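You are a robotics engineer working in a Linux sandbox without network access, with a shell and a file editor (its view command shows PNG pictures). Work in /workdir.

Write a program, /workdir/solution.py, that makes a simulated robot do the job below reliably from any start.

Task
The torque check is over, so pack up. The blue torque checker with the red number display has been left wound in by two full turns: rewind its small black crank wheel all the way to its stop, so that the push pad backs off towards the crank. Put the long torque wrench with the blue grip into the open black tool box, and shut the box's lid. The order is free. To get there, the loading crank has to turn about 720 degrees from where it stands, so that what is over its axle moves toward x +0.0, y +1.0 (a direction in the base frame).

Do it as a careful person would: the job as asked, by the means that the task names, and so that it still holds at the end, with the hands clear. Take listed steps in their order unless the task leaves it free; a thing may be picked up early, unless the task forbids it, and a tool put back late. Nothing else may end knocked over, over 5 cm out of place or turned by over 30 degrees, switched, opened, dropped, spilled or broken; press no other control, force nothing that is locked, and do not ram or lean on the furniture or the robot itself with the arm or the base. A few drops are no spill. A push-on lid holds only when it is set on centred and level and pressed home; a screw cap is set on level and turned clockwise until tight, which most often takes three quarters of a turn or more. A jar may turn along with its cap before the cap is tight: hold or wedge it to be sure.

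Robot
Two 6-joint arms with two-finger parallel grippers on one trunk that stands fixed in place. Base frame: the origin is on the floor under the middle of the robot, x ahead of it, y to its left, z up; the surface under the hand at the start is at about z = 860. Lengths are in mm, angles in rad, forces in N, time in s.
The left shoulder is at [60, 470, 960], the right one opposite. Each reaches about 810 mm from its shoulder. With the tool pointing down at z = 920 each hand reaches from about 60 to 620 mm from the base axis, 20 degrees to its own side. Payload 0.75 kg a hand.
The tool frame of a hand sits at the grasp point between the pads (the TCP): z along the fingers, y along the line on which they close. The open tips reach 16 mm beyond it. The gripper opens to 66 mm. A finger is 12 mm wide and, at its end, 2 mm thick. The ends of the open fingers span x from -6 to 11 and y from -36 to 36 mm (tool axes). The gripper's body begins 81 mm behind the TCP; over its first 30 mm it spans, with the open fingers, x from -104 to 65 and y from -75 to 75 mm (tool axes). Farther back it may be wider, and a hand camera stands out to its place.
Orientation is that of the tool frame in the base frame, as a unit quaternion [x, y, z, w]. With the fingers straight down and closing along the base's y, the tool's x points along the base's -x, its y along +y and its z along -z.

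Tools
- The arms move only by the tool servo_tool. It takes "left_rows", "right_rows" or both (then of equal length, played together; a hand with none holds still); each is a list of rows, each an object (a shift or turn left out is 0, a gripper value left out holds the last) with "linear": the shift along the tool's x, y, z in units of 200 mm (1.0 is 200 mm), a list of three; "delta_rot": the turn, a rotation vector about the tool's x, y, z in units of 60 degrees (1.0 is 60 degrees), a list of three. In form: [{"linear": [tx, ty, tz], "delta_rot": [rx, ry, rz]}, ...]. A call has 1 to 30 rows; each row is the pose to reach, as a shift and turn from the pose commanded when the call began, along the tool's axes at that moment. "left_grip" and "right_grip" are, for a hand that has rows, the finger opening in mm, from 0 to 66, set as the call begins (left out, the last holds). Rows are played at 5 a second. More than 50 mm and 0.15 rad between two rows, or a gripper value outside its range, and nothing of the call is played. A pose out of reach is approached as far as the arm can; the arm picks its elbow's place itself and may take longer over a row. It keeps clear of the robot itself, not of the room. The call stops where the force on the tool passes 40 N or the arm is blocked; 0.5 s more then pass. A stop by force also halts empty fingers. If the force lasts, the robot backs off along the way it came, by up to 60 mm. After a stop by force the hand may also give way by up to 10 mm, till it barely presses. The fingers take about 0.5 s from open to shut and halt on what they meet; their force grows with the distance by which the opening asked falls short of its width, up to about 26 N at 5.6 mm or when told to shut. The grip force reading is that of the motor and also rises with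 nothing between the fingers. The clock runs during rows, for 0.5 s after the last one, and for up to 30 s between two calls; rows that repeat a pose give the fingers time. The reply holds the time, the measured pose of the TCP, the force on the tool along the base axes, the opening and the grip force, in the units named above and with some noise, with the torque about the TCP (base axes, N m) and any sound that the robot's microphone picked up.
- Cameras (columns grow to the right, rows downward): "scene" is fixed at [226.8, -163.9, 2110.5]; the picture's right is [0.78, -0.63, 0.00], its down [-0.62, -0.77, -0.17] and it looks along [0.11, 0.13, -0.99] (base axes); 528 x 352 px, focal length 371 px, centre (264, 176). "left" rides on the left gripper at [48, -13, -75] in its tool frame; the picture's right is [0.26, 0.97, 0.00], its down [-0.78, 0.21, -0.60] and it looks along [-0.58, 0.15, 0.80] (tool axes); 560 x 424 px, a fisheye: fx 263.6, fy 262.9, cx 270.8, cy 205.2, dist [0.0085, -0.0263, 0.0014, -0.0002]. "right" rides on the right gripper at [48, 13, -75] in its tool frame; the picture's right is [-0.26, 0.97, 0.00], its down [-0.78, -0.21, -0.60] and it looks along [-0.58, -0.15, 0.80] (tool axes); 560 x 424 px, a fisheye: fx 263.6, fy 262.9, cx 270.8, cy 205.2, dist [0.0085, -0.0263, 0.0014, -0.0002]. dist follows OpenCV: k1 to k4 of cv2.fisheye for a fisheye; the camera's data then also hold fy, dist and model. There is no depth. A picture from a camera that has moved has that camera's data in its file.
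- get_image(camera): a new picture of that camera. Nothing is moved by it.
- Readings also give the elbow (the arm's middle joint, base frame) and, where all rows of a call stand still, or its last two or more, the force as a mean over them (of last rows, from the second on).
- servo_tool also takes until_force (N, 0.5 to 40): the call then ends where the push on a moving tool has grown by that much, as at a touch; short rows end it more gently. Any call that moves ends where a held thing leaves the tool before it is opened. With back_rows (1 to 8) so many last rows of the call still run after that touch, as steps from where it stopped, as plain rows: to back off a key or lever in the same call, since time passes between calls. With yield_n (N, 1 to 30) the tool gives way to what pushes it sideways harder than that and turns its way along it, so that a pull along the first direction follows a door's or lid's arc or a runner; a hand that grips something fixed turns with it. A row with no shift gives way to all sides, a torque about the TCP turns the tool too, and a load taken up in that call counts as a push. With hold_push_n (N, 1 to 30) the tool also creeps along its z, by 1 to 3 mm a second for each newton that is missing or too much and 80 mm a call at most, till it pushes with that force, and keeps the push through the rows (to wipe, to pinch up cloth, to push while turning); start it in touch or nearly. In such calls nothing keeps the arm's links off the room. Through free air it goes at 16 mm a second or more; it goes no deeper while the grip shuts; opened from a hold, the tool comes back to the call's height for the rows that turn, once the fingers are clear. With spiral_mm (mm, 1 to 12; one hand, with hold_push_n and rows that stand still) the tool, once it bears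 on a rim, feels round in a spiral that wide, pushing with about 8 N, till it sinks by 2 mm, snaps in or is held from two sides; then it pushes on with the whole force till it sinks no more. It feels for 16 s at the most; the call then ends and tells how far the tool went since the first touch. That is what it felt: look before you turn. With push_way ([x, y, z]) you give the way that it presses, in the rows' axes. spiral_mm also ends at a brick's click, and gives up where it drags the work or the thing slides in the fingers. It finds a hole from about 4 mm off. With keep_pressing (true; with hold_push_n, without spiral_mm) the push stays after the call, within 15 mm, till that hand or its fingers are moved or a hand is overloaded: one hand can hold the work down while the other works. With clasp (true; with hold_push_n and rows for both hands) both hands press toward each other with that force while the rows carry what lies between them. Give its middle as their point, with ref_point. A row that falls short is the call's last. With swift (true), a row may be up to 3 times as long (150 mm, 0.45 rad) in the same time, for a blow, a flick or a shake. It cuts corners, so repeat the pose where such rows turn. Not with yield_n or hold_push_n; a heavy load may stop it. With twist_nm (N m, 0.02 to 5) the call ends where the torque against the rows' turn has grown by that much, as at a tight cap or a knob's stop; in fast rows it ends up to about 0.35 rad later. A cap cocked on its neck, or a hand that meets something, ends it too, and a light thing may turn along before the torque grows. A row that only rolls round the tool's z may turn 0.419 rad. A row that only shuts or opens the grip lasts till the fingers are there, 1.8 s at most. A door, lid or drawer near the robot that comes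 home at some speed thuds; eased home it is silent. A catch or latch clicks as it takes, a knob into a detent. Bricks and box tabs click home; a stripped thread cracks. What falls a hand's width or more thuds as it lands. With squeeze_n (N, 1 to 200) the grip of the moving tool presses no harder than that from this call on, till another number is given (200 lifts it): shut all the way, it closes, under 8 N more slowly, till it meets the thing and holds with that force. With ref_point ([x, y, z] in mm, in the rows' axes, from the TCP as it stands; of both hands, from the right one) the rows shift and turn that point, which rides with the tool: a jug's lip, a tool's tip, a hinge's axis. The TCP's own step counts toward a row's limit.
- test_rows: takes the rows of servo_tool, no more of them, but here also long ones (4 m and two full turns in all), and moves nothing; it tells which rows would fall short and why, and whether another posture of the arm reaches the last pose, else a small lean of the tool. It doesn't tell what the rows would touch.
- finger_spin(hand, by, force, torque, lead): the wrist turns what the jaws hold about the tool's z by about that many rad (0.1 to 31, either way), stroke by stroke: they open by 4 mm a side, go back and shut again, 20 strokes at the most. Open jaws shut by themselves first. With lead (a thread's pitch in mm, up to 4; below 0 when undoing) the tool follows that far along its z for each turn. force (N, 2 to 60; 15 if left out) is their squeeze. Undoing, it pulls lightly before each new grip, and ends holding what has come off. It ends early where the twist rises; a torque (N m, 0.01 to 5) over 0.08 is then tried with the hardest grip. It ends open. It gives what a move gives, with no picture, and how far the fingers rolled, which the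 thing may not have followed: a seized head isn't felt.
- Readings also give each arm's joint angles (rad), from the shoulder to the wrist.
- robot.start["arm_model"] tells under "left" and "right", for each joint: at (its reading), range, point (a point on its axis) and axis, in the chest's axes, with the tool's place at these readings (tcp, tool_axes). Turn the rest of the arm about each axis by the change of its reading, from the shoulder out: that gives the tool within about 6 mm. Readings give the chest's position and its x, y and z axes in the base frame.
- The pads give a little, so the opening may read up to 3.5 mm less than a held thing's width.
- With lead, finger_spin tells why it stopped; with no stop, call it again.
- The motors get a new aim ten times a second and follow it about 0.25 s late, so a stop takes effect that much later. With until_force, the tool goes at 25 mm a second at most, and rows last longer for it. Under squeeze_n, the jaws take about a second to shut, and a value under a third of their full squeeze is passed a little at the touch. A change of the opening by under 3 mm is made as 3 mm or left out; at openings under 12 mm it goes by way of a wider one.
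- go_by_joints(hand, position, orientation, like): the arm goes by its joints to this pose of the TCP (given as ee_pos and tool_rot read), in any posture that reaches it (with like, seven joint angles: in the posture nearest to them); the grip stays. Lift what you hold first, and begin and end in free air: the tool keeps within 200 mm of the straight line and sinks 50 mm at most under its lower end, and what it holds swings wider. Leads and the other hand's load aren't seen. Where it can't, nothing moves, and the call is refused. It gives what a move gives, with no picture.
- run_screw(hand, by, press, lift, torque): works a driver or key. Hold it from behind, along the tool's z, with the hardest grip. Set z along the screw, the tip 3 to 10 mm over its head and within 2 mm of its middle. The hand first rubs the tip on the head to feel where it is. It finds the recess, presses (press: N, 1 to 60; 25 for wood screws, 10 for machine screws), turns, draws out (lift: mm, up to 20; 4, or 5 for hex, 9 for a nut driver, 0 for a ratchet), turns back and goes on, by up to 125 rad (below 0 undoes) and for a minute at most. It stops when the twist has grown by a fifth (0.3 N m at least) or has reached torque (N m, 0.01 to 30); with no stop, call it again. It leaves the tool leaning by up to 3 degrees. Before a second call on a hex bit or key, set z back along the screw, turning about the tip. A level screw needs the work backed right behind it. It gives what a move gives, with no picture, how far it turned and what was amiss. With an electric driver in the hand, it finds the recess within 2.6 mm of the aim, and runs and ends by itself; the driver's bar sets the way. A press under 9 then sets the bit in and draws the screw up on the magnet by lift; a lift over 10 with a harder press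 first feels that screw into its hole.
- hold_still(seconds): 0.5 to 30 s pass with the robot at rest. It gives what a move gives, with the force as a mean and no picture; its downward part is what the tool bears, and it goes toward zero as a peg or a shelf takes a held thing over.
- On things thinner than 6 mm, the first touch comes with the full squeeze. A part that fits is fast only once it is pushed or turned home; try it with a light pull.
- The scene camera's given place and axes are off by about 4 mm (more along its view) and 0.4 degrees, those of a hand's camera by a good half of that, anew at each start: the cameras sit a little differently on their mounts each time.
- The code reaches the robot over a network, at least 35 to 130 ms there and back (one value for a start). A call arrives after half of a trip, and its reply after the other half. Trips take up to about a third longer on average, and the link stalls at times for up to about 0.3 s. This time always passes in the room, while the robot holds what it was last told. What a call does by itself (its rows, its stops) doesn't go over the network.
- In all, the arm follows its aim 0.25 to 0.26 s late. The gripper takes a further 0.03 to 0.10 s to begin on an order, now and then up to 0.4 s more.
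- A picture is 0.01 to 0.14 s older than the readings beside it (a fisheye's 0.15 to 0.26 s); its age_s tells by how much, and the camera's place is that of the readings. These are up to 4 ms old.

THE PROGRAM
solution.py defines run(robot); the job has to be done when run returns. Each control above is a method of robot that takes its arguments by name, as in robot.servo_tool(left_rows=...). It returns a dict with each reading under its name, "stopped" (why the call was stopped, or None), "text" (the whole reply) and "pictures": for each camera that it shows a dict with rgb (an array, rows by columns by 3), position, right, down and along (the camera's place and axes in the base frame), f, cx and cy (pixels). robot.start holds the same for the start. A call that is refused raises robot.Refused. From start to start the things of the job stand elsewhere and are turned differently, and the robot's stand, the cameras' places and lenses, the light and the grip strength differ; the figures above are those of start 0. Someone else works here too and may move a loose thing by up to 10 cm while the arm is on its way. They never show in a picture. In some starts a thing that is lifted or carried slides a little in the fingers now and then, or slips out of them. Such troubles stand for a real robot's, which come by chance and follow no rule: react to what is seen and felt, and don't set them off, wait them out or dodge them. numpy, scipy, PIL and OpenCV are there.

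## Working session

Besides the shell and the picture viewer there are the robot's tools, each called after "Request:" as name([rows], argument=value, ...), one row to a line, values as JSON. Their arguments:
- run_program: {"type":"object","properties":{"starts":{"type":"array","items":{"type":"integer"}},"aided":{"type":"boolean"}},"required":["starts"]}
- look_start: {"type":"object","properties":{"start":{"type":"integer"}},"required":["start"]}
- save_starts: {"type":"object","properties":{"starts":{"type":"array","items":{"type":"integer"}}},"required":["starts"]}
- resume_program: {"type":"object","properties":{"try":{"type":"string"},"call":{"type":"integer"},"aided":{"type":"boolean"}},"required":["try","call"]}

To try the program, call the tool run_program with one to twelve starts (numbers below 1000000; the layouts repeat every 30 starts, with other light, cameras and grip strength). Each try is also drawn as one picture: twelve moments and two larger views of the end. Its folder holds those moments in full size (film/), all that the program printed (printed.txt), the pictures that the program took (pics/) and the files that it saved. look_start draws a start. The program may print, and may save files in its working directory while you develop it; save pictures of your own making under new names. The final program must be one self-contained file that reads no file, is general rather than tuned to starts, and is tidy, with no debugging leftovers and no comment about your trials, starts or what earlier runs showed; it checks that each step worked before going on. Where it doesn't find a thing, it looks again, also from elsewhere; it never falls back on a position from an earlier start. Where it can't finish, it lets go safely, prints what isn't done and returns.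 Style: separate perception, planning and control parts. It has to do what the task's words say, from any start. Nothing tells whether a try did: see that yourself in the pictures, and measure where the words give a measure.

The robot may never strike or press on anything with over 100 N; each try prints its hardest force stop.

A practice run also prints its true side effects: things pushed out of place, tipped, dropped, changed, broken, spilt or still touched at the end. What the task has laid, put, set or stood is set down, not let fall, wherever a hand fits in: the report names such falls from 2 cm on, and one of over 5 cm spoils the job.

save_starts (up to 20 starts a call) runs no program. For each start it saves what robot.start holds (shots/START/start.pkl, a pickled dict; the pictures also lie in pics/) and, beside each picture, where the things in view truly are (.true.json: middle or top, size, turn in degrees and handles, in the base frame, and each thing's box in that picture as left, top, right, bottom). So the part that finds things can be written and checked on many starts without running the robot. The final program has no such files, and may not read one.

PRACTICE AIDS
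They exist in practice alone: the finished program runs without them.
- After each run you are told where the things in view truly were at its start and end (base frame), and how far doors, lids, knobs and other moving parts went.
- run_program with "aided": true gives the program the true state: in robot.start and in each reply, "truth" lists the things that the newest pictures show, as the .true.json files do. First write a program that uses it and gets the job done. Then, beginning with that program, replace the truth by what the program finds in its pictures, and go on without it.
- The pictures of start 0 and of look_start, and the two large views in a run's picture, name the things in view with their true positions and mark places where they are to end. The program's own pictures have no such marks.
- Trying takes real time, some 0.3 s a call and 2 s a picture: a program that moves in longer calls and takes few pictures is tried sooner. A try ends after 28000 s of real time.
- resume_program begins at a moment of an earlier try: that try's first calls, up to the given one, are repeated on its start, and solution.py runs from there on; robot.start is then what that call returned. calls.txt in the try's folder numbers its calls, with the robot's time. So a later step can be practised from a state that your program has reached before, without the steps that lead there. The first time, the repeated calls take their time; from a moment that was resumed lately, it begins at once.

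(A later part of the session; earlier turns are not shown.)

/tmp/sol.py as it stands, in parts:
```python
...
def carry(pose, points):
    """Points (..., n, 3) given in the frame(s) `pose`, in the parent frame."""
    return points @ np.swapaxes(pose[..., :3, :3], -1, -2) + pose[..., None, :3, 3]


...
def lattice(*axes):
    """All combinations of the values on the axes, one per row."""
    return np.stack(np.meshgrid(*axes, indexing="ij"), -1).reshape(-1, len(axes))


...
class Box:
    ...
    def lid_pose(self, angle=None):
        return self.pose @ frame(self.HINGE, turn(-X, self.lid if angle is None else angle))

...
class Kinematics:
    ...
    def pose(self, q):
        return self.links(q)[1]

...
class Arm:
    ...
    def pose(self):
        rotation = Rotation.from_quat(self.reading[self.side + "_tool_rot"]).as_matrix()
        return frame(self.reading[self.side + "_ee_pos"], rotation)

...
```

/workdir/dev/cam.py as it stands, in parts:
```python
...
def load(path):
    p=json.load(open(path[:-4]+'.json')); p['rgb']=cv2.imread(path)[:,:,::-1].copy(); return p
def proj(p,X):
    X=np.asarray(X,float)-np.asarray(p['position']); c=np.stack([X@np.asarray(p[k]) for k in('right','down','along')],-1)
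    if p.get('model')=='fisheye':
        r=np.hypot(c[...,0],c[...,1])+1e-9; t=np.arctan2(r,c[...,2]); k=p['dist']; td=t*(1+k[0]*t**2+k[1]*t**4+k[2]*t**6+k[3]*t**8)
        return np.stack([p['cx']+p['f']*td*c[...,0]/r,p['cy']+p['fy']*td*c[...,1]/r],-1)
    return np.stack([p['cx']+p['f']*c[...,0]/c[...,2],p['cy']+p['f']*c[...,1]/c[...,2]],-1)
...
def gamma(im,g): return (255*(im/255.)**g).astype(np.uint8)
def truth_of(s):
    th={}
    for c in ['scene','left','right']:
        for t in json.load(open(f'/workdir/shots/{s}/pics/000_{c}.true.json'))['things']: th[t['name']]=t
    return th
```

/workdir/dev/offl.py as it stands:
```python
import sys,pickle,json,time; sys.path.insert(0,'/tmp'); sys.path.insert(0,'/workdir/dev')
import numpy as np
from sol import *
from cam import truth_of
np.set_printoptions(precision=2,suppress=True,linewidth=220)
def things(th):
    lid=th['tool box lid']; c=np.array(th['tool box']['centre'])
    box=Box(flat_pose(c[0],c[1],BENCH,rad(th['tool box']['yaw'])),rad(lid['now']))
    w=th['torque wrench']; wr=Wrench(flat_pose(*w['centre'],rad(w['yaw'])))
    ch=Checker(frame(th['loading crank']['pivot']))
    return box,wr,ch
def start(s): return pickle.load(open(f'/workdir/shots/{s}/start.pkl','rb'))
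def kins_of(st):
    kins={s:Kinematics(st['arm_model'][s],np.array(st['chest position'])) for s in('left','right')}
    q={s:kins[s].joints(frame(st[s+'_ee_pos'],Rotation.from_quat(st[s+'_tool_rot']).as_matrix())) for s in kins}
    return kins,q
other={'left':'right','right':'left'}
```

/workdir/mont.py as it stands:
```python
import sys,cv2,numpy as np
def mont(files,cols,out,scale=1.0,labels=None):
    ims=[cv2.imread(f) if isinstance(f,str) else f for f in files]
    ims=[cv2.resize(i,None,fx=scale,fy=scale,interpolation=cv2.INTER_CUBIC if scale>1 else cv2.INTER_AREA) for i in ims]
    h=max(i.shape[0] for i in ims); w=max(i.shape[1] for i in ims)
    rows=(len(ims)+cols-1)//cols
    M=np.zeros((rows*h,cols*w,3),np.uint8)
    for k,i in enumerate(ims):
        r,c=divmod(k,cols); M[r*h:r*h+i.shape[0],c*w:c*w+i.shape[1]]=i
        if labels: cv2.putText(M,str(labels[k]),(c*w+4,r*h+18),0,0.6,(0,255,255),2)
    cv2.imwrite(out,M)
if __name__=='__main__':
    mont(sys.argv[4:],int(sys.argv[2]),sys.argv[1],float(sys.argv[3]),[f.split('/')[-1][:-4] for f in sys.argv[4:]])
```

```bash
cd /workdir && for s in 0 5 9; do echo == $s; cut -c1-260 runs/007_start$s/log.txt | sed 's/  */ /g'; done
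```

```text
== 0
off -45 shut t 7.9 p [ 368.5 -418.9 882.8] lag [2.2 0.5 3.9] o 15.5 F [ 5.5 2.2 11.5] W [414.0, -420.0, 873.0] 0.0 0 [860.0, 886.0] lid 105.0 [447.0, -216.0] []
 up t 9.8 p [ 368. -419.2 945.7] lag [ -3.6 -0.4 -13.7] o 15.4 F [ 0.4 0.2 -14.5] W [411.0, -421.0, 921.0] 0.0 19 [858.0, 984.0] lid 105.0 [447.0, -216.0] []
 wait t 12.0 p [ 368.4 -419.2 947.1] lag [ -3.2 -0.4 -12.3] o 15.4 F [ 1.5 1.2 -12.8] W [412.0, -421.0, 922.0] 0.0 20 [858.0, 986.0] lid 105.0 [447.0, -216.0] []
off -25 shut t 22.4 p [ 389.4 -418.9 883.1] lag [3.3 0.2 4.4] o 15.5 F [0.5 0.5 6.4] W [414.0, -420.0, 873.0] 0.0 0 [860.0, 886.0] lid 105.0 [447.0, -216.0] []
 up t 24.4 p [ 386.9 -418. 945.2] lag [ -3.6 -1.6 -14.6] o 15.4 F [ 0.4 -0.1 -14.3] W [410.0, -420.0, 926.0] 0.0 21 [858.0, 994.0] lid 105.0 [447.0, -216.0] []
 wait t 26.6 p [ 387.4 -418. 946.2] lag [ -3.1 -1.6 -13.6] o 15.2 F [ 2. -0.6 -13. ] W [410.0, -420.0, 927.0] -1.0 22 [857.0, 996.0] lid 105.0 [447.0, -216.0] []
off 25 shut t 37.4 p [ 436.7 -415.4 882.7] lag [ 1.8 -0.5 4.2] o 15.5 F [-3.7 -1. 6.5] W [412.0, -416.0, 873.0] -1.0 0 [860.0, 886.0] lid 105.0 [447.0, -216.0] []
 up t 39.3 p [ 436.3 -415.1 943.1] lag [ -3.3 -1.5 -18.2] o 15.5 F [ 1.3 -0.5 -14.4] W [411.0, -416.0, 933.0] -1.0 1 [918.0, 949.0] lid 105.0 [447.0, -216.0] []
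 wait t 41.5 p [ 436.7 -415. 944.4] lag [ -2.9 -1.4 -16.9] o 15.5 F [ 1.3 -1.5 -12.7] W [412.0, -416.0, 935.0] -1.0 1 [920.0, 949.0] lid 105.0 [447.0, -216.0] []
off 45 shut t 52.1 p [ 455.4 -416.9 882.2] lag [1.8 1. 4.1] o 15.5 F [-1. 0.3 5.9] W [411.0, -417.0, 873.0] -1.0 0 [860.0, 886.0] lid 105.0 [447.0, -216.0] []
 up t 54.0 p [ 455.2 -417.2 942.6] lag [ -3.2 -0.3 -19.1] o 15.5 F [ -1. 1. -13.3] W [413.0, -417.0, 921.0] -2.0 17 [860.0, 981.0] lid 105.0 [447.0, -216.0] []
 wait t 56.2 p [ 455.8 -417.1 943.8] lag [ -2.6 -0.2 -17.9] o 15.5 F [ 1.5 0.8 -12.5] W [413.0, -417.0, 922.0] -1.0 17 [860.0, 984.0] lid 105.0 [447.0, -216.0] []
hover t 65.7 p [ 410.4 -416. 988.5] lag [-0.7 -0.4 -7.1] o 46.2 F [ 0.5 0.9 -5.2] W [412.0, -415.0, 873.0] -1.0 0 [860.0, 886.0] lid 105.0 [447.0, -216.0] []
down t 68.8 p [ 412.5 -415. 880.9] lag [ 2.4 -0. 5.2] o 46.2 F [2.8 1.5 6.7] W [412.0, -415.0, 873.0] -1.0 0 [860.0, 886.0] lid 105.0 [447.0, -216.0] []
shut t 70.6 p [ 412.1 -415.3 880.2] lag [ 2. -0.3 4.5] o 15.4 F [-0.7 -0.4 6.7] W [412.0, -414.0, 873.0] -1.0 0 [860.0, 886.0] lid 105.0 [447.0, -216.0] []
up t 73.5 p [ 413. -415.3 988.8] lag [ -1.6 -1.8 -14.2] o 15.4 F [ 7.6 -0.2 -8.7] W [413.0, -415.0, 981.0] -1.0 1 [967.0, 996.0] lid 105.0 [447.0, -216.0] []
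over t 78.2 p [ 446.2 -214.9 1042.8] lag [-0.9 -0.9 -6.1] o 15.4 F [-16.3 -11.3 -11.9] W [447.0, -218.0, 1035.0] -18.0 9 [1015.0, 1056.0] lid 105.0 [447.0, -216.0] []
 lower t 79.7 p [ 447.1 -214.9 998.8] lag [ 0.9 1.4 -13.6] o 15.4 F [15.7 10.4 1.2] W [448.0, -218.0, 991.0] -18.0 9 [973.0, 1010.0] lid 105.0 [447.0, -216.0] []
 lower t 81.0 p [ 447.7 -216.5 964.1] lag [0. 0.7 0.2] o 15.4 F [2.1 2.3 1.4] W [449.0, -219.0, 957.0] -18.0 9 [938.0, 976.0] lid 105.0 [447.0, -216.0] []
 lower t 82.4 p [ 448. -217.4 924.8] lag [ 1.2 -1.2 0.3] o 15.4 F [2.8 1.9 1.7] W [449.0, -220.0, 917.0] -18.0 9 [898.0, 937.0] lid 105.0 [447.0, -216.0] []
 low 15 t 84.1 p [ 447.9 -216.4 900.1] lag [ 2. -1.4 0.1] o 15.4 F [3.3 1.6 1.9] W [449.0, -219.0, 893.0] -18.0 9 [873.0, 912.0] lid 105.0 [447.0, -216.0] []
 low 5 t 85.1 p [ 447.5 -216.5 890.2] lag [ 1.6 -1.5 0.1] o 15.4 F [3.5 1.7 2.5] W [448.0, -219.0, 883.0] -18.0 9 [864.0, 901.0] lid 105.0 [447.0, -216.0] []
 low -3 t 86.1 p [ 448.1 -216.6 885.7] lag [ 2.3 -1.5 3.6] o 15.4 F [10. 6.4 13. ] W [449.0, -219.0, 878.0] -18.0 9 [862.0, 895.0] lid 105.0 [447.0, -216.0] []
 low -10 t 87.0 p [ 449.2 -216.2 883.8] lag [ 3.4 -1.1 8.7] o 15.5 F [ 5.8 2.6 14.8] W [449.0, -219.0, 878.0] -18.0 7 [862.0, 894.0] lid 105.0 [447.0, -216.0] []
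open t 89.2 p [ 448.9 -216.6 884. ] lag [ 3.1 -1.5 8.9] o 30.4 F [-5.9 -3.6 -1. ] W [449.0, -221.0, 877.0] -18.0 0 [864.0, 890.0] lid 105.0 [447.0, -216.0] []
out t 92.4 p [ 446.2 -215.4 1045.9] lag [ 0.4 -1.3 -9.9] o 30.4 F [-10.5 -7.2 -9.3] W [449.0, -221.0, 877.0] -18.0 0 [864.0, 890.0] lid 105.0 [447.0, -216.0] []
home t 97.4 p [ 299.7 -469.6 1157.3] lag [-2.5 0.4 0.1] o 30.4 F [-8.7 0.6 -9.8] W [449.0, -221.0, 877.0] -18.0 0 [864.0, 890.0] lid 105.0 [447.0, -216.0] []
prepinch t 105.0 p [ 539.1 -139.1 1195.2] lag [ 7.9 4.7 -20.7] o 50.3 F [10.4 4.9 -2.4] W [449.0, -221.0, 877.0] -18.0 0 [864.0, 890.0] lid 105.0 [447.0, -216.0] []
at t 107.8 p [ 559.9 -69.2 1179.7] lag [-0.8 0.4 2. ] o 50.3 F [5.1 1. 6.2] W [449.0, -221.0, 877.0] -18.0 0 [864.0, 890.0] lid 105.0 [447.0, -216.0] []
pinched t 112.0 p [ 561.7 -68.9 1180.9] lag [1. 0.7 3.2] o 4.9 F [1.8 1.7 3.2] W [449.0, -221.0, 877.0] -18.0 0 [864.0, 890.0] lid 104.8 [447.0, -216.0] []
 pull 91 t 113.5 p [ 546.4 -119.2 1190.8] lag [ 7.1 5.1 -15.8] o 4.8 F [21.4 10.7 5.1] W [449.0, -221.0, 877.0] -18.0 0 [864.0, 890.0] lid 90.0 [447.0, -216.0] []
 pull 76 t 115.1 p [ 530.2 -168.1 1187.4] lag [ 6.6 5.6 -16.5] o 4.9 F [18.7 6.8 1.5] W [449.0, -221.0, 877.0] -18.0 0 [864.0, 890.0] lid 75.5 [447.0, -216.0] []
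 pull 62 t 116.7 p [ 514.3 -214.2 1172.4] lag [-1.4 5.3 -0. ] o 4.8 F [1.7 1.6 4.2] W [449.0, -221.0, 877.0] -18.0 0 [864.0, 890.0] lid 61.2 [447.0, -216.0] []
released t 118.2 p [ 515.6 -217.8 1173.5] lag [-0.1 1.7 1.1] o 50.2 F [3.7 0.3 3.6] W [449.0, -221.0, 877.0] -18.0 0 [864.0, 890.0] lid 56.2 [447.0, -216.0] []
back t 120.2 p [ 494.6 -279.9 1137.4] lag [ 6.4 1.4 -10.9] o 50.6 F [13.5 1.8 -3.9] W [449.0, -221.0, 877.0] -18.0 0 [864.0, 890.0] lid 33.0 [447.0, -216.0] []
home t 128.6 p [ 300.2 -469.9 1158. ] lag [-1.5 -0.7 5.1] o 50.2 F [ 1.4 -0.7 7.4] W [415.0, -293.0, 877.0] -41.0 0 [864.0, 890.0] lid 2.2 [414.0, -288.0] []
push right 26.161409266744965 [ -2.6 -176. 67.4] [ -2.1 -175.2 67.2]
prepush t 141.6 p [ 368.8 -335.4 1085.8] lag [-1.1 -0.5 -2.6] o 0.0 F [-7.2 -4.5 -5.5] W [415.0, -293.0, 877.0] -41.0 0 [864.0, 890.0] lid 2.2 [414.0, -288.0] []
 push 2 t 144.3 p [ 366.7 -338.3 1054.8] lag [-0.3 -0.5 3.3] o 0.0 F [-4.5 -1.3 -0.2] W [415.0, -293.0, 877.0] -41.0 0 [864.0, 890.0] lid -0.0 [414.0, -288.0] ['heard: click']
 push 2 t 145.7 p [ 367.1 -338.1 1055.2] lag [-2. -1.6 0.3] o 0.0 F [-8.3 -4.8 -3.9] W [415.0, -293.0, 877.0] -41.0 0 [864.0, 890.0] lid -0.0 [414.0, -288.0] []
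 push 1 t 147.0 p [ 367.4 -338.1 1055.3] lag [-1.3 -0.7 0.9] o 0.0 F [-2.9 -1.9 0. ] W [415.0, -293.0, 877.0] -41.0 0 [864.0, 890.0] lid -0.0 [414.0, -288.0] []
 push 1 t 148.4 p [ 367. -338.5 1054.7] lag [-1. -0.7 1.5] o 0.0 F [-7. -2.8 -2.3] W [415.0, -293.0, 877.0] -41.0 0 [864.0, 890.0] lid -0.0 [414.0, -288.0] []
 push 1 t 149.8 p [ 367.2 -338.7 1054.6] lag [-0.3 -0.7 4.3] o 0.0 F [-1. 0. 7.3] W [415.0, -293.0, 877.0] -41.0 0 [864.0, 890.0] lid -0.0 [414.0, -288.0] []
 push 0 t 151.1 p [ 367.3 -338.8 1054.5] lag [1.3 0.2 8.1] o 0.0 F [ 8.2 5.6 21.5] W [415.0, -293.0, 877.0] -41.0 0 [864.0, 890.0] lid -0.0 [414.0, -288.0] []
 push 0 t 152.5 p [ 367.2 -338.9 1054.5] lag [1.9 0.6 9.4] o 0.0 F [ 7.7 6.6 20. ] W [415.0, -293.0, 877.0] -41.0 0 [864.0, 890.0] lid -0.0 [414.0, -288.0] []
 press 4 t 153.9 p [ 367.1 -339. 1054.5] lag [ 1.4 0.2 13.4] o 0.0 F [ 9.5 7.5 27.2] W [415.0, -293.0, 877.0] -41.0 0 [864.0, 890.0] lid -0.0 [414.0, -288.0] []
 press 8 t 155.6 p [ 367.2 -339. 1054. ] lag [ 1.7 0.2 16.9] o 0.0 F [ 8.6 6.9 34.6] W [415.0, -293.0, 877.0] -41.0 0 [864.0, 890.0] lid -0.0 [414.0, -288.0] []
 press 12 t 158.1 p [ 367.3 -340.8 1055.6] lag [0. 0. 0.] o 0.0 F [3.8 1.6 4.3] W [415.0, -292.0, 877.0] -41.0 0 [864.0, 890.0] lid -0.0 [415.0, -286.0] ['stops so far: 1, the hardest at 40 N', 'stopped in row 8 (right hand): the force on the tool passed its l
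off t 159.7 p [ 364.8 -337.1 1099.9] lag [-2.1 -0.2 -1.2] o 0.0 F [-12.4 -7.5 -10.2] W [415.0, -292.0, 877.0] -41.0 0 [864.0, 890.0] lid -0.0 [415.0, -286.0] ['stops so far: 1, the hardest at 40 N']
home t 172.2 p [ 300.7 -469.6 1159.4] lag [ 3.7 0.5 -5.5] o 0.0 F [ 7.9 -0.8 -0.8] W [415.0, -292.0, 877.0] -41.0 0 [864.0, 890.0] lid -0.0 [415.0, -286.0] ['stops so far: 1, the hardest at 40 N']
== 5
hover t 7.0 p [ 511.6 -233.3 989.4] lag [ -2.2 -0.6 -21.5] o 46.1 F [-1.1 0.7 -9. ] W [514.0, -233.0, 873.0] -168.0 0 [860.0, 886.0] lid 105.0 [464.0, 134.0] []
down t 10.8 p [ 508.9 -232.8 881. ] lag [2.8 0.3 7. ] o 46.1 F [-0.3 2.8 8.9] W [514.0, -233.0, 873.0] -168.0 0 [860.0, 886.0] lid 105.0 [464.0, 134.0] []
shut t 12.2 p [ 508.4 -231.7 880.4] lag [2.3 1.4 6.4] o 15.4 F [1.5 1.8 8.8] W [514.0, -237.0, 873.0] -168.0 0 [860.0, 886.0] lid 105.0 [464.0, 134.0] []
up t 15.9 p [ 511.7 -234.5 987.2] lag [ -0.9 -1. -29.8] o 15.4 F [ -0.1 -0.7 -14.3] W [518.0, -238.0, 980.0] -168.0 1 [963.0, 997.0] lid 105.0 [464.0, 134.0] []
over t 26.8 p [ 473.2 114.8 1095.4] lag [0. 0. 0.] o 15.4 F [7.9 8.4 4.3] W [480.0, 118.0, 1103.0] -103.0 25 [1022.0, 1185.0] lid 105.0 [464.0, 134.0] ['stops so far: 1, the hardest at 40 N', 'stopped in row 1 (right hand): the force on the tool passed its li
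 lower t 28.6 p [ 474.3 113.6 1060.4] lag [ 0.9 -0.8 5.6] o 15.4 F [4.8 3.5 4.2] W [481.0, 117.0, 1068.0] -103.0 22 [994.0, 1141.0] lid 105.0 [464.0, 134.0] ['stops so far: 1, the hardest at 40 N']
 lower t 30.6 p [ 474.1 114.8 1003.6] lag [ 1.7 -0.3 3.3] o 15.4 F [-7.3 -9.4 -4.4] W [481.0, 118.0, 1009.0] -103.0 17 [950.0, 1068.0] lid 105.0 [464.0, 134.0] ['stops so far: 1, the hardest at 40 N']
 lower t 32.6 p [474.3 116.5 957.1] lag [0. 0. 0.] o 15.4 F [ 6.6 9.5 -1. ] W [481.0, 121.0, 962.0] -103.0 13 [915.0, 1008.0] lid 105.0 [464.0, 134.0] ['stops so far: 2, the hardest at 40 N', 'stopped in row 7 (right hand): the force on the tool passed its li
 low 15 t 34.6 p [475.6 115. 949.6] lag [0. 0. 0.] o 15.4 F [11. 15.2 1.1] W [482.0, 119.0, 954.0] -103.0 12 [911.0, 996.0] lid 105.0 [464.0, 134.0] ['stops so far: 3, the hardest at 40 N', 'stopped in row 7 (right hand): the force on the tool passed its li
 low 5 t 36.7 p [477.5 115.3 942.7] lag [0. 0. 0.] o 15.4 F [6.1 9.5 1.6] W [484.0, 120.0, 946.0] -103.0 12 [906.0, 987.0] lid 105.0 [464.0, 134.0] ['stops so far: 4, the hardest at 40 N', 'stopped in row 8 (right hand): the force on the tool passed its limit 
 low -3 t 38.8 p [477.8 116.1 928. ] lag [0. 0. 0.] o 15.4 F [ 4.2 5. -0.7] W [484.0, 120.0, 931.0] -103.0 11 [893.0, 969.0] lid 105.0 [464.0, 134.0] ['stops so far: 5, the hardest at 40 N', 'stopped in row 8 (right hand): the force on the tool passed its li
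 low -10 t 40.9 p [477.2 116. 910.9] lag [0. 0. 0.] o 15.4 F [ 0.4 0.1 -1.7] W [484.0, 120.0, 914.0] -103.0 10 [878.0, 950.0] lid 105.0 [464.0, 134.0] ['stops so far: 6, the hardest at 40 N', 'stopped in row 8 (right hand): the force on the tool passed its l
open t 42.2 p [477.2 116. 911. ] lag [0. 0. 0.1] o 30.4 F [ -8.6 -11.2 -3.3] W [489.0, 123.0, 877.0] -103.0 0 [864.0, 890.0] lid 105.0 [464.0, 134.0] ['stops so far: 6, the hardest at 40 N']
out t 43.6 p [476.1 116.9 936. ] lag [0. 0. 0.] o 30.4 F [-10.2 -11.6 0.5] W [489.0, 123.0, 877.0] -103.0 0 [864.0, 890.0] lid 105.0 [464.0, 134.0] ['stops so far: 7, the hardest at 40 N', 'stopped in row 4 (right hand): the force on the tool passed its limi
home t 52.0 p [ 301.2 -469.9 1158.2] lag [-3.4 -0.3 -3. ] o 30.4 F [-10.2 -1.6 -11.9] W [489.0, 123.0, 877.0] -103.0 0 [864.0, 890.0] lid 105.0 [464.0, 134.0] ['stops so far: 7, the hardest at 40 N']
prepinch t 61.4 p [ 577.2 172.9 1199.7] lag [ 4.9 -8.9 -19.6] o 49.9 F [ 12.3 -10.1 2. ] W [489.0, 123.0, 877.0] -103.0 0 [864.0, 890.0] lid 105.0 [464.0, 134.0] ['stops so far: 7, the hardest at 40 N']
at t 64.1 p [ 647.7 156.3 1180.2] lag [ 0. -0.4 -3.5] o 49.9 F [-17.9 14.8 -7.3] W [489.0, 123.0, 877.0] -103.0 0 [864.0, 890.0] lid 105.0 [464.0, 134.0] ['stops so far: 7, the hardest at 40 N']
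pinched t 68.3 p [ 647.9 155.7 1178.5] lag [ 0.2 -1. -5.2] o 6.1 F [-12.5 8.6 0.1] W [489.0, 123.0, 877.0] -103.0 0 [864.0, 890.0] lid 105.0 [464.0, 134.0] ['stops so far: 7, the hardest at 40 N']
 pull 91 t 69.8 p [ 594.6 165.3 1197.7] lag [ 2.9 -7.1 -7.4] o 5.8 F [ 15.6 -11.1 6.5] W [489.0, 123.0, 877.0] -103.0 0 [864.0, 890.0] lid 89.8 [464.0, 134.0] ['stops so far: 7, the hardest at 40 N']
 pull 76 t 71.6 p [ 539.7 170.3 1197.5] lag [ -1.6 -13.6 -4.8] o 5.2 F [ 11.8 -15.3 6.5] W [489.0, 123.0, 877.0] -103.0 0 [864.0, 890.0] lid 75.4 [464.0, 134.0] ['stops so far: 7, the hardest at 40 N']
 pull 62 t 73.2 p [ 490.8 178.3 1181.5] lag [ -7.6 -11.8 11.3] o 5.2 F [-0.6 -6.7 11.1] W [489.0, 123.0, 877.0] -103.0 0 [864.0, 890.0] lid 61.9 [464.0, 134.0] ['stops so far: 7, the hardest at 40 N']
released t 74.7 p [ 496.9 186.5 1173.4] lag [-1.5 -3.6 3.2] o 50.2 F [ 0.9 -2.1 5.6] W [489.0, 123.0, 877.0] -103.0 0 [864.0, 890.0] lid 51.9 [464.0, 134.0] ['stops so far: 7, the hardest at 40 N']
back t 76.7 p [ 437.1 205. 1132.2] lag [ 6.4 -6.8 -16.6] o 50.8 F [ 12. -11.9 -8.6] W [489.0, 123.0, 877.0] -103.0 0 [864.0, 890.0] lid 26.7 [464.0, 134.0] ['stops so far: 7, the hardest at 40 N']
== 9
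hover t 7.7 p [ 398.4 -106. 987.9] lag [ -1.5 -0.7 -17.8] o 46.0 F [-2.4 -1.8 -8.6] W [441.0, -108.0, 873.0] 177.0 0 [860.0, 886.0] lid 105.0 [383.0, 160.0] []
down t 12.6 p [ 400.3 -106.2 887.9] lag [ 3.5 0.5 10. ] o 46.0 F [1.8 2.8 4. ] W [446.0, -102.0, 873.0] 176.0 0 [860.0, 886.0] lid 105.0 [383.0, 160.0] []
shut t 13.9 p [ 399.9 -107.3 882. ] lag [ 3.1 -0.6 4.1] o 23.2 F [ 4.1 4.3 10.6] W [445.0, -97.0, 873.0] 174.0 0 [860.0, 886.0] lid 105.0 [383.0, 160.0] []
up t 16.4 p [ 397.1 -106.3 959.1] lag [0. 0. 0.] o 0.0 F [-2.3 -0.3 -1.6] W [441.0, -98.0, 873.0] 175.0 0 [860.0, 886.0] lid 105.0 [383.0, 160.0] ['stopped in row 6 (right hand): the held thing left the tool; the commanded pose is now the measured one']
over t 24.2 p [ 376. 106.6 1086.2] lag [-2.9 0.1 0.5] o 0.0 F [-18.9 -25.5 -12.3] W [441.0, -98.0, 873.0] 175.0 0 [860.0, 886.0] lid 105.0 [383.0, 160.0] []
 lower t 26.1 p [ 374.5 106.6 1033.7] lag [-0.3 -1.1 5.8] o 0.0 F [3.8 4.8 6.9] W [441.0, -98.0, 873.0] 175.0 0 [860.0, 886.0] lid 105.0 [383.0, 160.0] []
 lower t 27.7 p [374.6 106.1 981.8] lag [ 0.6 -0.4 4.3] o 0.0 F [ -8. -12.5 -1. ] W [441.0, -98.0, 873.0] 175.0 0 [860.0, 886.0] lid 105.0 [383.0, 160.0] []
 lower t 29.3 p [375.6 105.3 936.7] lag [ 1. -2.4 2.1] o 0.0 F [-17.1 -27.4 -4.8] W [441.0, -98.0, 873.0] 175.0 0 [860.0, 886.0] lid 105.0 [383.0, 160.0] []
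 low 15 t 31.7 p [376. 106.6 901.6] lag [ 1.5 -1.3 2.2] o 0.0 F [-15.1 -26.8 -3. ] W [441.0, -98.0, 873.0] 175.0 0 [860.0, 886.0] lid 105.0 [383.0, 160.0] []
 low 5 t 32.9 p [375. 106.5 888.7] lag [ 1.4 -2.3 -12.8] o 0.0 F [19. 29. 5.5] W [441.0, -98.0, 873.0] 175.0 0 [860.0, 886.0] lid 105.0 [383.0, 160.0] []
 low -3 t 33.8 p [375.7 107.4 888.9] lag [ 1.4 -1.4 -7.1] o 0.0 F [15.8 25. 7. ] W [441.0, -98.0, 873.0] 175.0 0 [860.0, 886.0] lid 105.0 [383.0, 160.0] []
 low -10 t 35.2 p [376.7 108.8 888.4] lag [ 3.3 2.4 20.5] o 0.0 F [ 1.2 0.9 14.2] W [441.0, -98.0, 873.0] 175.0 0 [860.0, 886.0] lid 105.0 [383.0, 160.0] []
open t 36.6 p [385.1 106.1 890.7] lag [11.7 -0.3 22.8] o 29.3 F [ -7.7 -19.5 8.8] W [441.0, -98.0, 873.0] 175.0 0 [860.0, 886.0] lid 105.0 [379.0, 159.0] []
out t 40.4 p [ 375.5 106.6 1081.9] lag [ 0.4 3. -24.5] o 30.0 F [-0.3 3.1 -4.3] W [441.0, -98.0, 873.0] 175.0 0 [860.0, 886.0] lid 105.0 [379.0, 158.0] []
home t 46.8 p [ 301.5 -470.5 1158. ] lag [-2.8 -3.6 -1.3] o 30.0 F [ -9.9 -1.7 -12.4] W [441.0, -98.0, 873.0] 175.0 0 [860.0, 886.0] lid 105.0 [379.0, 158.0] []
push left 22.238108721943874 [ 0.5 -179.7 67.3] [ -1.4 -174.6 67.4]
prepush t 62.2 p [ 138. 195.9 1133. ] lag [-2.1 -2.8 -6.9] o 0.0 F [-1.8 -0.9 -8. ] W [441.0, -98.0, 873.0] 175.0 0 [860.0, 886.0] lid 105.0 [379.0, 158.0] []
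 push 90 t 65.0 p [ 206.4 186.1 1164.1] lag [-2.7 -3.7 -8.3] o 0.0 F [-4.9 -2.8 -8.1] W [441.0, -98.0, 873.0] 175.0 0 [860.0, 886.0] lid 91.6 [379.0, 158.0] []
 push 75 t 66.6 p [ 253.6 179.1 1175.6] lag [-2.1 0.7 -4.2] o 0.0 F [-4.1 7.2 -7.1] W [441.0, -98.0, 873.0] 175.0 0 [860.0, 886.0] lid 76.8 [379.0, 158.0] []
 push 60 t 68.0 p [ 301.7 169.3 1172.8] lag [-3.1 1.7 -1.8] o 0.0 F [-5.4 10.5 -7.3] W [441.0, -98.0, 873.0] 175.0 0 [860.0, 886.0] lid 47.9 [379.0, 158.0] []
 push 45 t 69.4 p [ 348.4 162.1 1157.9] lag [-2.8 0.1 -1.4] o 0.0 F [-6. 10.5 -8.5] W [441.0, -98.0, 873.0] 175.0 0 [860.0, 886.0] lid 2.3 [379.0, 158.0] []
 push 30 t 70.8 p [ 390.5 155.3 1133.1] lag [-1.5 0.4 -0.1] o 0.0 F [ -9.4 12.5 -10.2] W [441.0, -98.0, 873.0] 175.0 0 [860.0, 886.0] lid 2.3 [379.0, 158.0] []
 push 15 t 72.2 p [ 423.8 149.1 1096.6] lag [-0.9 0.1 -0.7] o 0.0 F [-12.3 13.9 -10.4] W [441.0, -98.0, 873.0] 175.0 0 [860.0, 886.0] lid 2.3 [379.0, 158.0] []
 push 0 t 73.6 p [ 444. 144.3 1060.4] lag [-3.3 -0.5 6.3] o 0.0 F [-18.9 15.8 -4.1] W [441.0, -98.0, 873.0] 175.0 0 [860.0, 886.0] lid 1.6 [379.0, 158.0] []
 press 4 t 75.7 p [ 445.5 144. 1055.1] lag [-1.4 -1.2 11. ] o 0.0 F [ 7.2 -11.4 22.2] W [441.0, -98.0, 873.0] 175.0 0 [860.0, 886.0] lid -0.0 [379.0, 158.0] ['heard: click']
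 press 8 t 77.4 p [ 445.5 144.1 1055. ] lag [-1.4 -1.1 14.9] o 0.0 F [ 5.5 -8.4 25.7] W [441.0, -98.0, 873.0] 175.0 0 [860.0, 886.0] lid -0.0 [379.0, 158.0] []
 press 12 t 79.7 p [ 445.5 144.2 1055. ] lag [-1.4 -1. 18.9] o 0.0 F [ 5.1 -7.9 26.5] W [441.0, -98.0, 873.0] 175.0 0 [860.0, 886.0] lid -0.0 [379.0, 158.0] []
 press 16 t 82.3 p [ 445.6 144.1 1055. ] lag [-1.2 -1.1 22.9] o 0.0 F [ 2. -5. 26.4] W [441.0, -98.0, 873.0] 175.0 0 [860.0, 886.0] lid -0.0 [379.0, 158.0] []
 press 20 t 85.2 p [ 446. 143.9 1055. ] lag [-0.8 -1.4 26.9] o 0.0 F [ 8.2 -12. 32.6] W [441.0, -98.0, 873.0] 175.0 0 [860.0, 886.0] lid -0.0 [379.0, 158.0] []
off t 86.8 p [ 447.9 145.5 1104. ] lag [-0. -1.1 -0.1] o 0.0 F [-19.8 18.1 -14.6] W [441.0, -98.0, 873.0] 175.0 0 [860.0, 886.0] lid -0.0 [379.0, 158.0] []
home t 93.3 p [ 299.1 470.1 1158.6] lag [-1.3 -1.4 3.5] o 0.0 F [-5.2 -0.5 -3.6] W [441.0, -98.0, 873.0] 175.0 0 [860.0, 886.0] lid -0.0 [379.0, 158.0] []
```

```bash
cd /workdir && ls runs/007_start0/pics runs/007_start5/pics | grep png | tr '\n' ' '; python3 - <<'E'
import glob
from mont import mont
f=sorted(glob.glob('runs/007_start0/pics/*right.png'))[1:7]+sorted(glob.glob('runs/007_start5/pics/*right.png'))[1:7]
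mont(f,4,'v/m0.png',0.72,[x.split('/')[1][4:]+x.split('/')[-1][:3] for x in f])
E
```

```text
000_left.png 000_right.png 000_scene.png 052_right.png 053_scene.png 055_right.png 061_right.png 062_scene.png 065_right.png 066_scene.png 070_right.png 071_scene.png 079_right.png 084_scene.png 091_right.png 106_scene.png 132_scene.png 000_left.png 000_right.png 000_scene.png 007_right.png 008_scene.png 011_right.png 018_right.png 019_scene.png 024_right.png 025_scene.png 030_right.png 031_scene.png 039_right.png 045_scene.png 052_left.png 
```

View /workdir/v/m0.png

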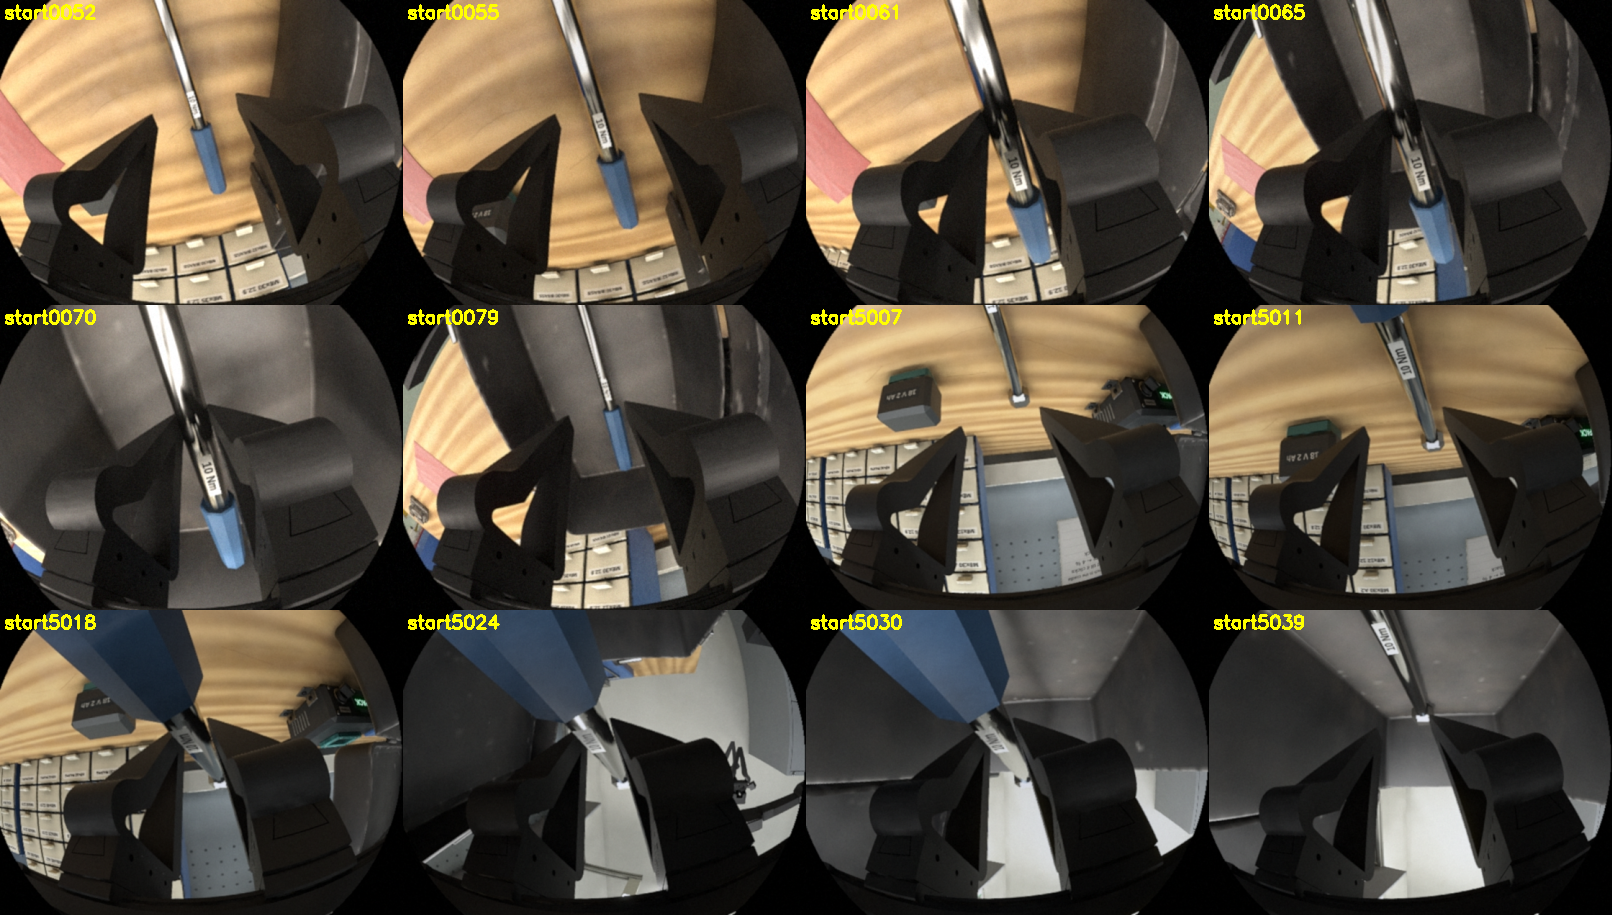

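```bash
cd /workdir/dev && cat > t_col.py <<'E'
from offl import *
from cam import *
import cv2
sys.path.insert(0,'/workdir'); from mont import mont
crops=[]
for s in range(20):
    p=load(f'/workdir/shots/{s}/pics/000_scene.png'); box,wr,ch=things(truth_of(s)); th=truth_of(s)
    def col(P):
        u=np.round(proj(p,P)).astype(int); u=u[(u[:,0]>=0)&(u[:,0]<528)&(u[:,1]>=0)&(u[:,1]<352)]
        c=np.median(p['rgb'][u[:,1],u[:,0]],0); return '%3d,%3d,%3d'%tuple(c)
    print(s,'f %d'%p['f'],'wood',col(carry(wr.pose,lattice(np.arange(-150,150,20),(-35,35),(-13,)))),'floor',col(carry(box.pose,lattice(np.arange(-120,121,30),(-40,0,40),(4,)))),
      'lid',col(carry(box.lid_pose(),lattice(np.arange(-120,121,30),(-150,-100,-50),(48,)))),'front',col(carry(box.lid_pose(),lattice((-160,-60,60,160),(-207,),(20,30)))),'latch',col(carry(box.lid_pose(),lattice((-120,-113,-105,105,113,120),(-210,),(5,10)))),
      'grip',col(carry(wr.pose,lattice(np.arange(85,150,8),(0,),(8,)))),'plate',col(carry(ch.pose,lattice((110,200,220),(-100,-80),(-25,)))),'bat',col(np.array(th['tool battery']['centre'])+lattice((-8,0,8),(-8,0,8),(25,))))
    if s in (0,4,6,8,10,12):
        u=proj(p,box.pose[:3,3]+[0,0,150]+box.pose[:3,1]*50); k=p['f']/370
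        M=np.array([[2.6/k,0,260-u[0]*2.6/k],[0,2.6/k,260-u[1]*2.6/k]])
        crops.append(gamma(cv2.warpAffine(np.ascontiguousarray(p['rgb'][:,:,::-1]),M,(520,520),flags=cv2.INTER_CUBIC),0.7))
mont(crops,3,'/workdir/v/m0.png')
E
python3 t_col.py
```

```text
0 f 370 wood 211,180,138 floor 127,125,121 lid  57, 57, 55 front  99, 98, 96 latch 216,220,220 grip  97,125,155 plate  81,113,159 bat 118,121,119
1 f 353 wood 225,184,131 floor 143,134,121 lid  56, 52, 46 front 103, 95, 86 latch 155,148,134 grip 126,143,159 plate  89,116,152 bat 132,128,117
2 f 407 wood 183,156,117 floor 104,102,100 lid  48, 46, 45 front  73, 72, 71 latch 172,171,168 grip  93,114,140 plate  75,103,146 bat 101,103,103
3 f 383 wood 206,169,119 floor 124,116,106 lid  46, 43, 40 front  83, 78, 71 latch 151,145,131 grip 121,137,154 plate  79,100,137 bat 119,116,108
4 f 393 wood 163,139,101 floor  85, 84, 79 lid  51, 51, 49 front  62, 62, 60 latch 190,189,184 grip  89,108,129 plate  63, 88,120 bat  90, 92, 90
5 f 410 wood 244,200,148 floor 149,140,129 lid  50, 46, 43 front  94, 89, 84 latch 155,148,138 grip 114,136,161 plate  91, 82, 79 bat 139,135,127
6 f 429 wood 218,177,129 floor 137,129,120 lid  36, 32, 31 front  75, 68, 66 latch 103,100, 93 grip 111,131,156 plate  43, 39, 36 bat 112,109,103
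7 f 476 wood 232,205,159 floor 154,156,155 lid  39, 40, 39 front  78, 74, 70 latch  96, 98, 96 grip 121,155,191 plate  89,131,186 bat 125,131,132
8 f 417 wood 224,192,154 floor 142,141,143 lid  32, 32, 31 front  88, 89, 89 latch 141,144,145 grip 116,141,174 plate  88,122,179 bat 141,148,149
9 f 393 wood 169,139, 99 floor  98, 95, 86 lid  44, 40, 36 front  70, 68, 62 latch 154,151,140 grip 112,127,140 plate  73,100,133 bat  99, 97, 93
10 f 301 wood 206,175,135 floor 117,114,109 lid  48, 47, 45 front  80, 78, 76 latch 155,154,153 grip 104,128,158 plate  76,108,154 bat 122,124,122
11 f 306 wood 200,163,118 floor 105, 98, 90 lid  48, 43, 40 front  68, 64, 59 latch 142,138,127 grip  87, 89, 90 plate  80,101,135 bat 117,113,105
12 f 455 wood 224,186,132 floor 136,128,113 lid  44, 42, 37 front  93, 87, 76 latch 132,127,113 grip 127,143,158 plate  82,113,149 bat 115,112,101
13 f 351 wood 187,156,112 floor 103,100, 95 lid  40, 39, 36 front  59, 58, 56 latch  92, 91, 87 grip  97,120,146 plate  60, 86,123 bat  98, 98, 95
14 f 466 wood 194,167,131 floor 120,121,121 lid  38, 38, 38 front  74, 75, 77 latch 137,141,139 grip 107,128,154 plate  80,110,158 bat 115,118,120
15 f 413 wood 178,160,132 floor 118,120,124 lid  43, 45, 45 front  76, 78, 81 latch 136,145,148 grip 104,131,165 plate  70, 72, 76 bat 112,121,126
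16 f 364 wood 200,176,136 floor 124,127,124 lid  49, 50, 49 front  74, 76, 74 latch 140,146,142 grip 102,133,162 plate  79,116,161 bat 115,123,121
17 f 312 wood 210,170,122 floor 120,108, 96 lid  82, 73, 65 front  73, 67, 59 latch 150,141,126 grip  77, 91,108 plate  83,109,140 bat 131,121,111
18 f 364 wood 204,174,124 floor 121,118,106 lid  49, 47, 43 front  72, 71, 64 latch 130,129,114 grip  91,115,131 plate  90,117,145 bat 128,129,116
19 f 343 wood 212,174,131 floor 135,127,120 lid  52, 47, 46 front  93, 86, 82 latch 158,149,139 grip  97,117,139 plate  87,113,151 bat 128,122,117
```

View /workdir/v/m0.png

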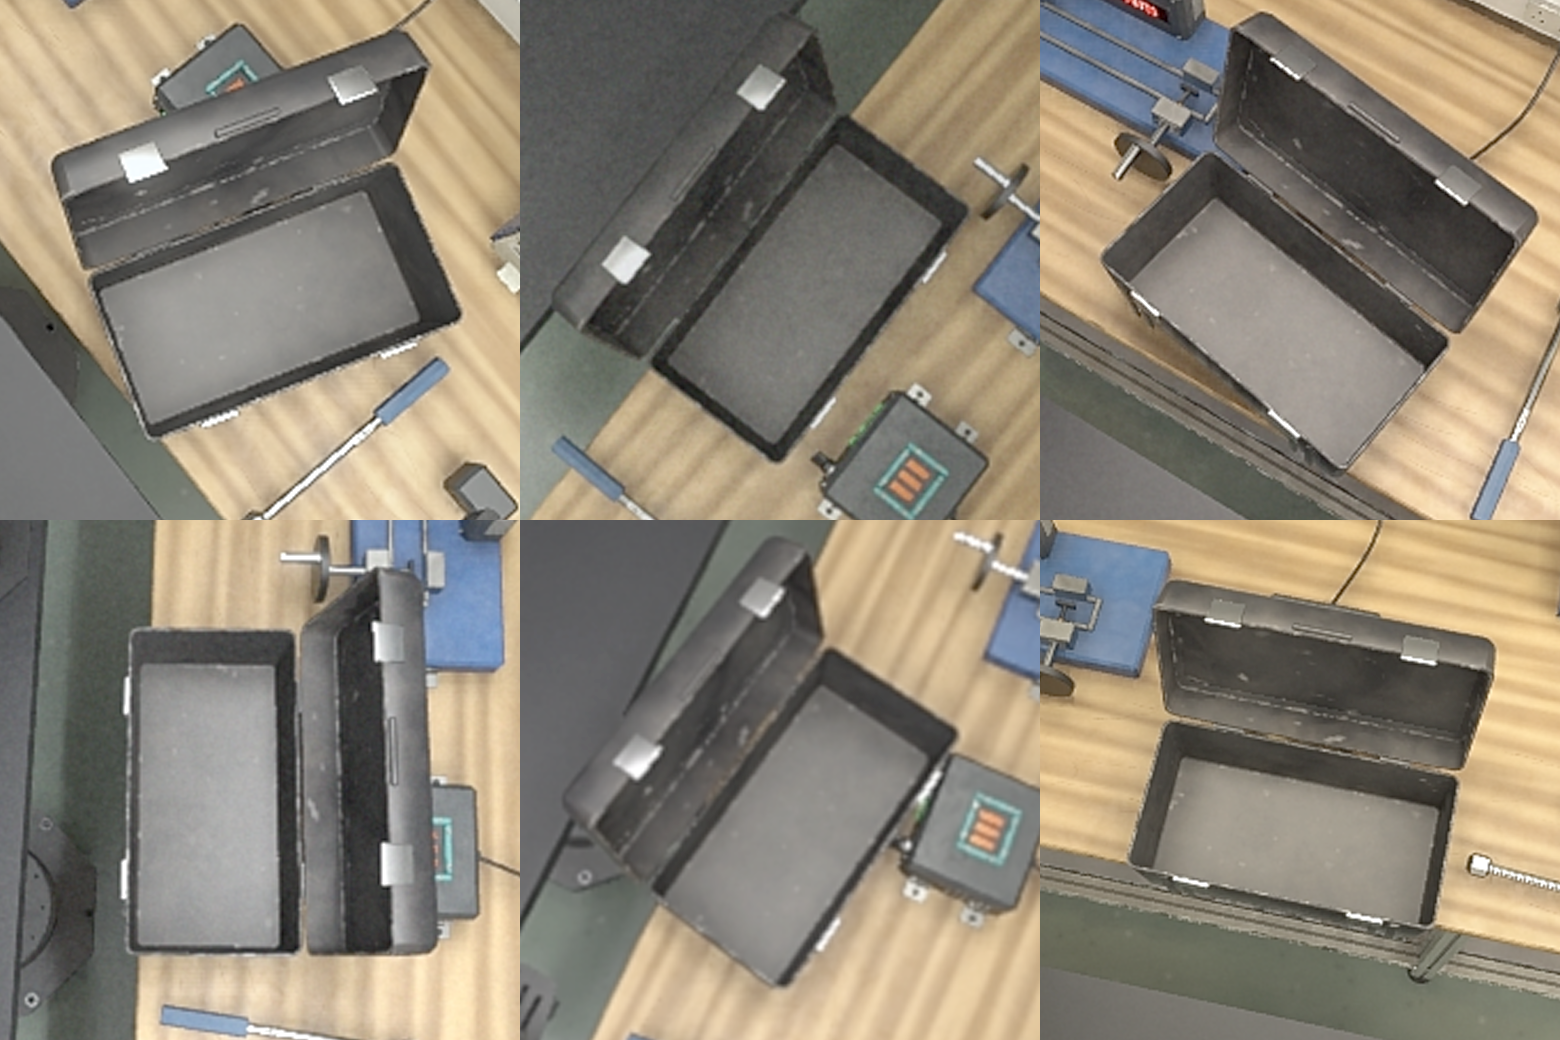

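```bash
cd /workdir && python3 - <<'E'
import glob,sys,cv2,numpy as np
sys.path.insert(0,'dev')
from cam import *
from mont import mont
f=['runs/007_start0/pics/106_scene.png','runs/007_start0/pics/132_scene.png','runs/007_start0/pics/084_scene.png']+sorted(glob.glob('runs/007_start9/pics/*scene.png'))[-1:]+['runs/007_start5/pics/025_scene.png','runs/007_start5/pics/008_scene.png']
C=[(414,-288),(414,-288),(447,-216),(380,160),(464,100),(500,-200)]
ims=[]
for x,c in zip(f,C):
    p=load(x); u=proj(p,[*c,980]); k=p['f']/370
    M=np.array([[2.4/k,0,240-u[0]*2.4/k],[0,2.4/k,220-u[1]*2.4/k]])
    ims.append(gamma(cv2.warpAffine(np.ascontiguousarray(p['rgb'][:,:,::-1]),M,(480,440),flags=cv2.INTER_CUBIC),0.7))
mont(ims,3,'v/m0.png')
print(sorted(glob.glob('runs/00[246]*/pics/*left.png')))
E
```

```text
['runs/002_start0/pics/000_left.png', 'runs/002_start0/pics/002_left.png', 'runs/002_start0/pics/004_left.png', 'runs/002_start0/pics/007_left.png', 'runs/002_start0/pics/010_left.png', 'runs/002_start0/pics/020_left.png', 'runs/002_start0/pics/022_left.png', 'runs/002_start0/pics/031_left.png', 'runs/004_start0/pics/000_left.png', 'runs/004_start0/pics/002_left.png', 'runs/004_start0/pics/004_left.png', 'runs/004_start0/pics/007_left.png', 'runs/004_start0/pics/009_left.png', 'runs/004_start0/pics/016_left.png', 'runs/004_start0/pics/021_left.png', 'runs/004_start0/pics/054_left.png', 'runs/004_start0/pics/072_left.png', 'runs/006_start0/pics/000_left.png', 'runs/006_start0/pics/002_left.png', 'runs/006_start0/pics/004_left.png', 'runs/006_start0/pics/011_left.png', 'runs/006_start0/pics/022_left.png', 'runs/006_start0/pics/033_left.png', 'runs/006_start0/pics/073_left.png', 'runs/006_start0/pics/078_left.png', 'runs/006_start1/pics/000_left.png', 'runs/006_start1/pics/002_left.png',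 'runs/006_start1/pics/005_left.png', 'runs/006_start1/pics/012_left.png', 'runs/006_start1/pics/024_left.png', 'runs/006_start1/pics/036_left.png', 'runs/006_start1/pics/079_left.png', 'runs/006_start1/pics/086_left.png']
```

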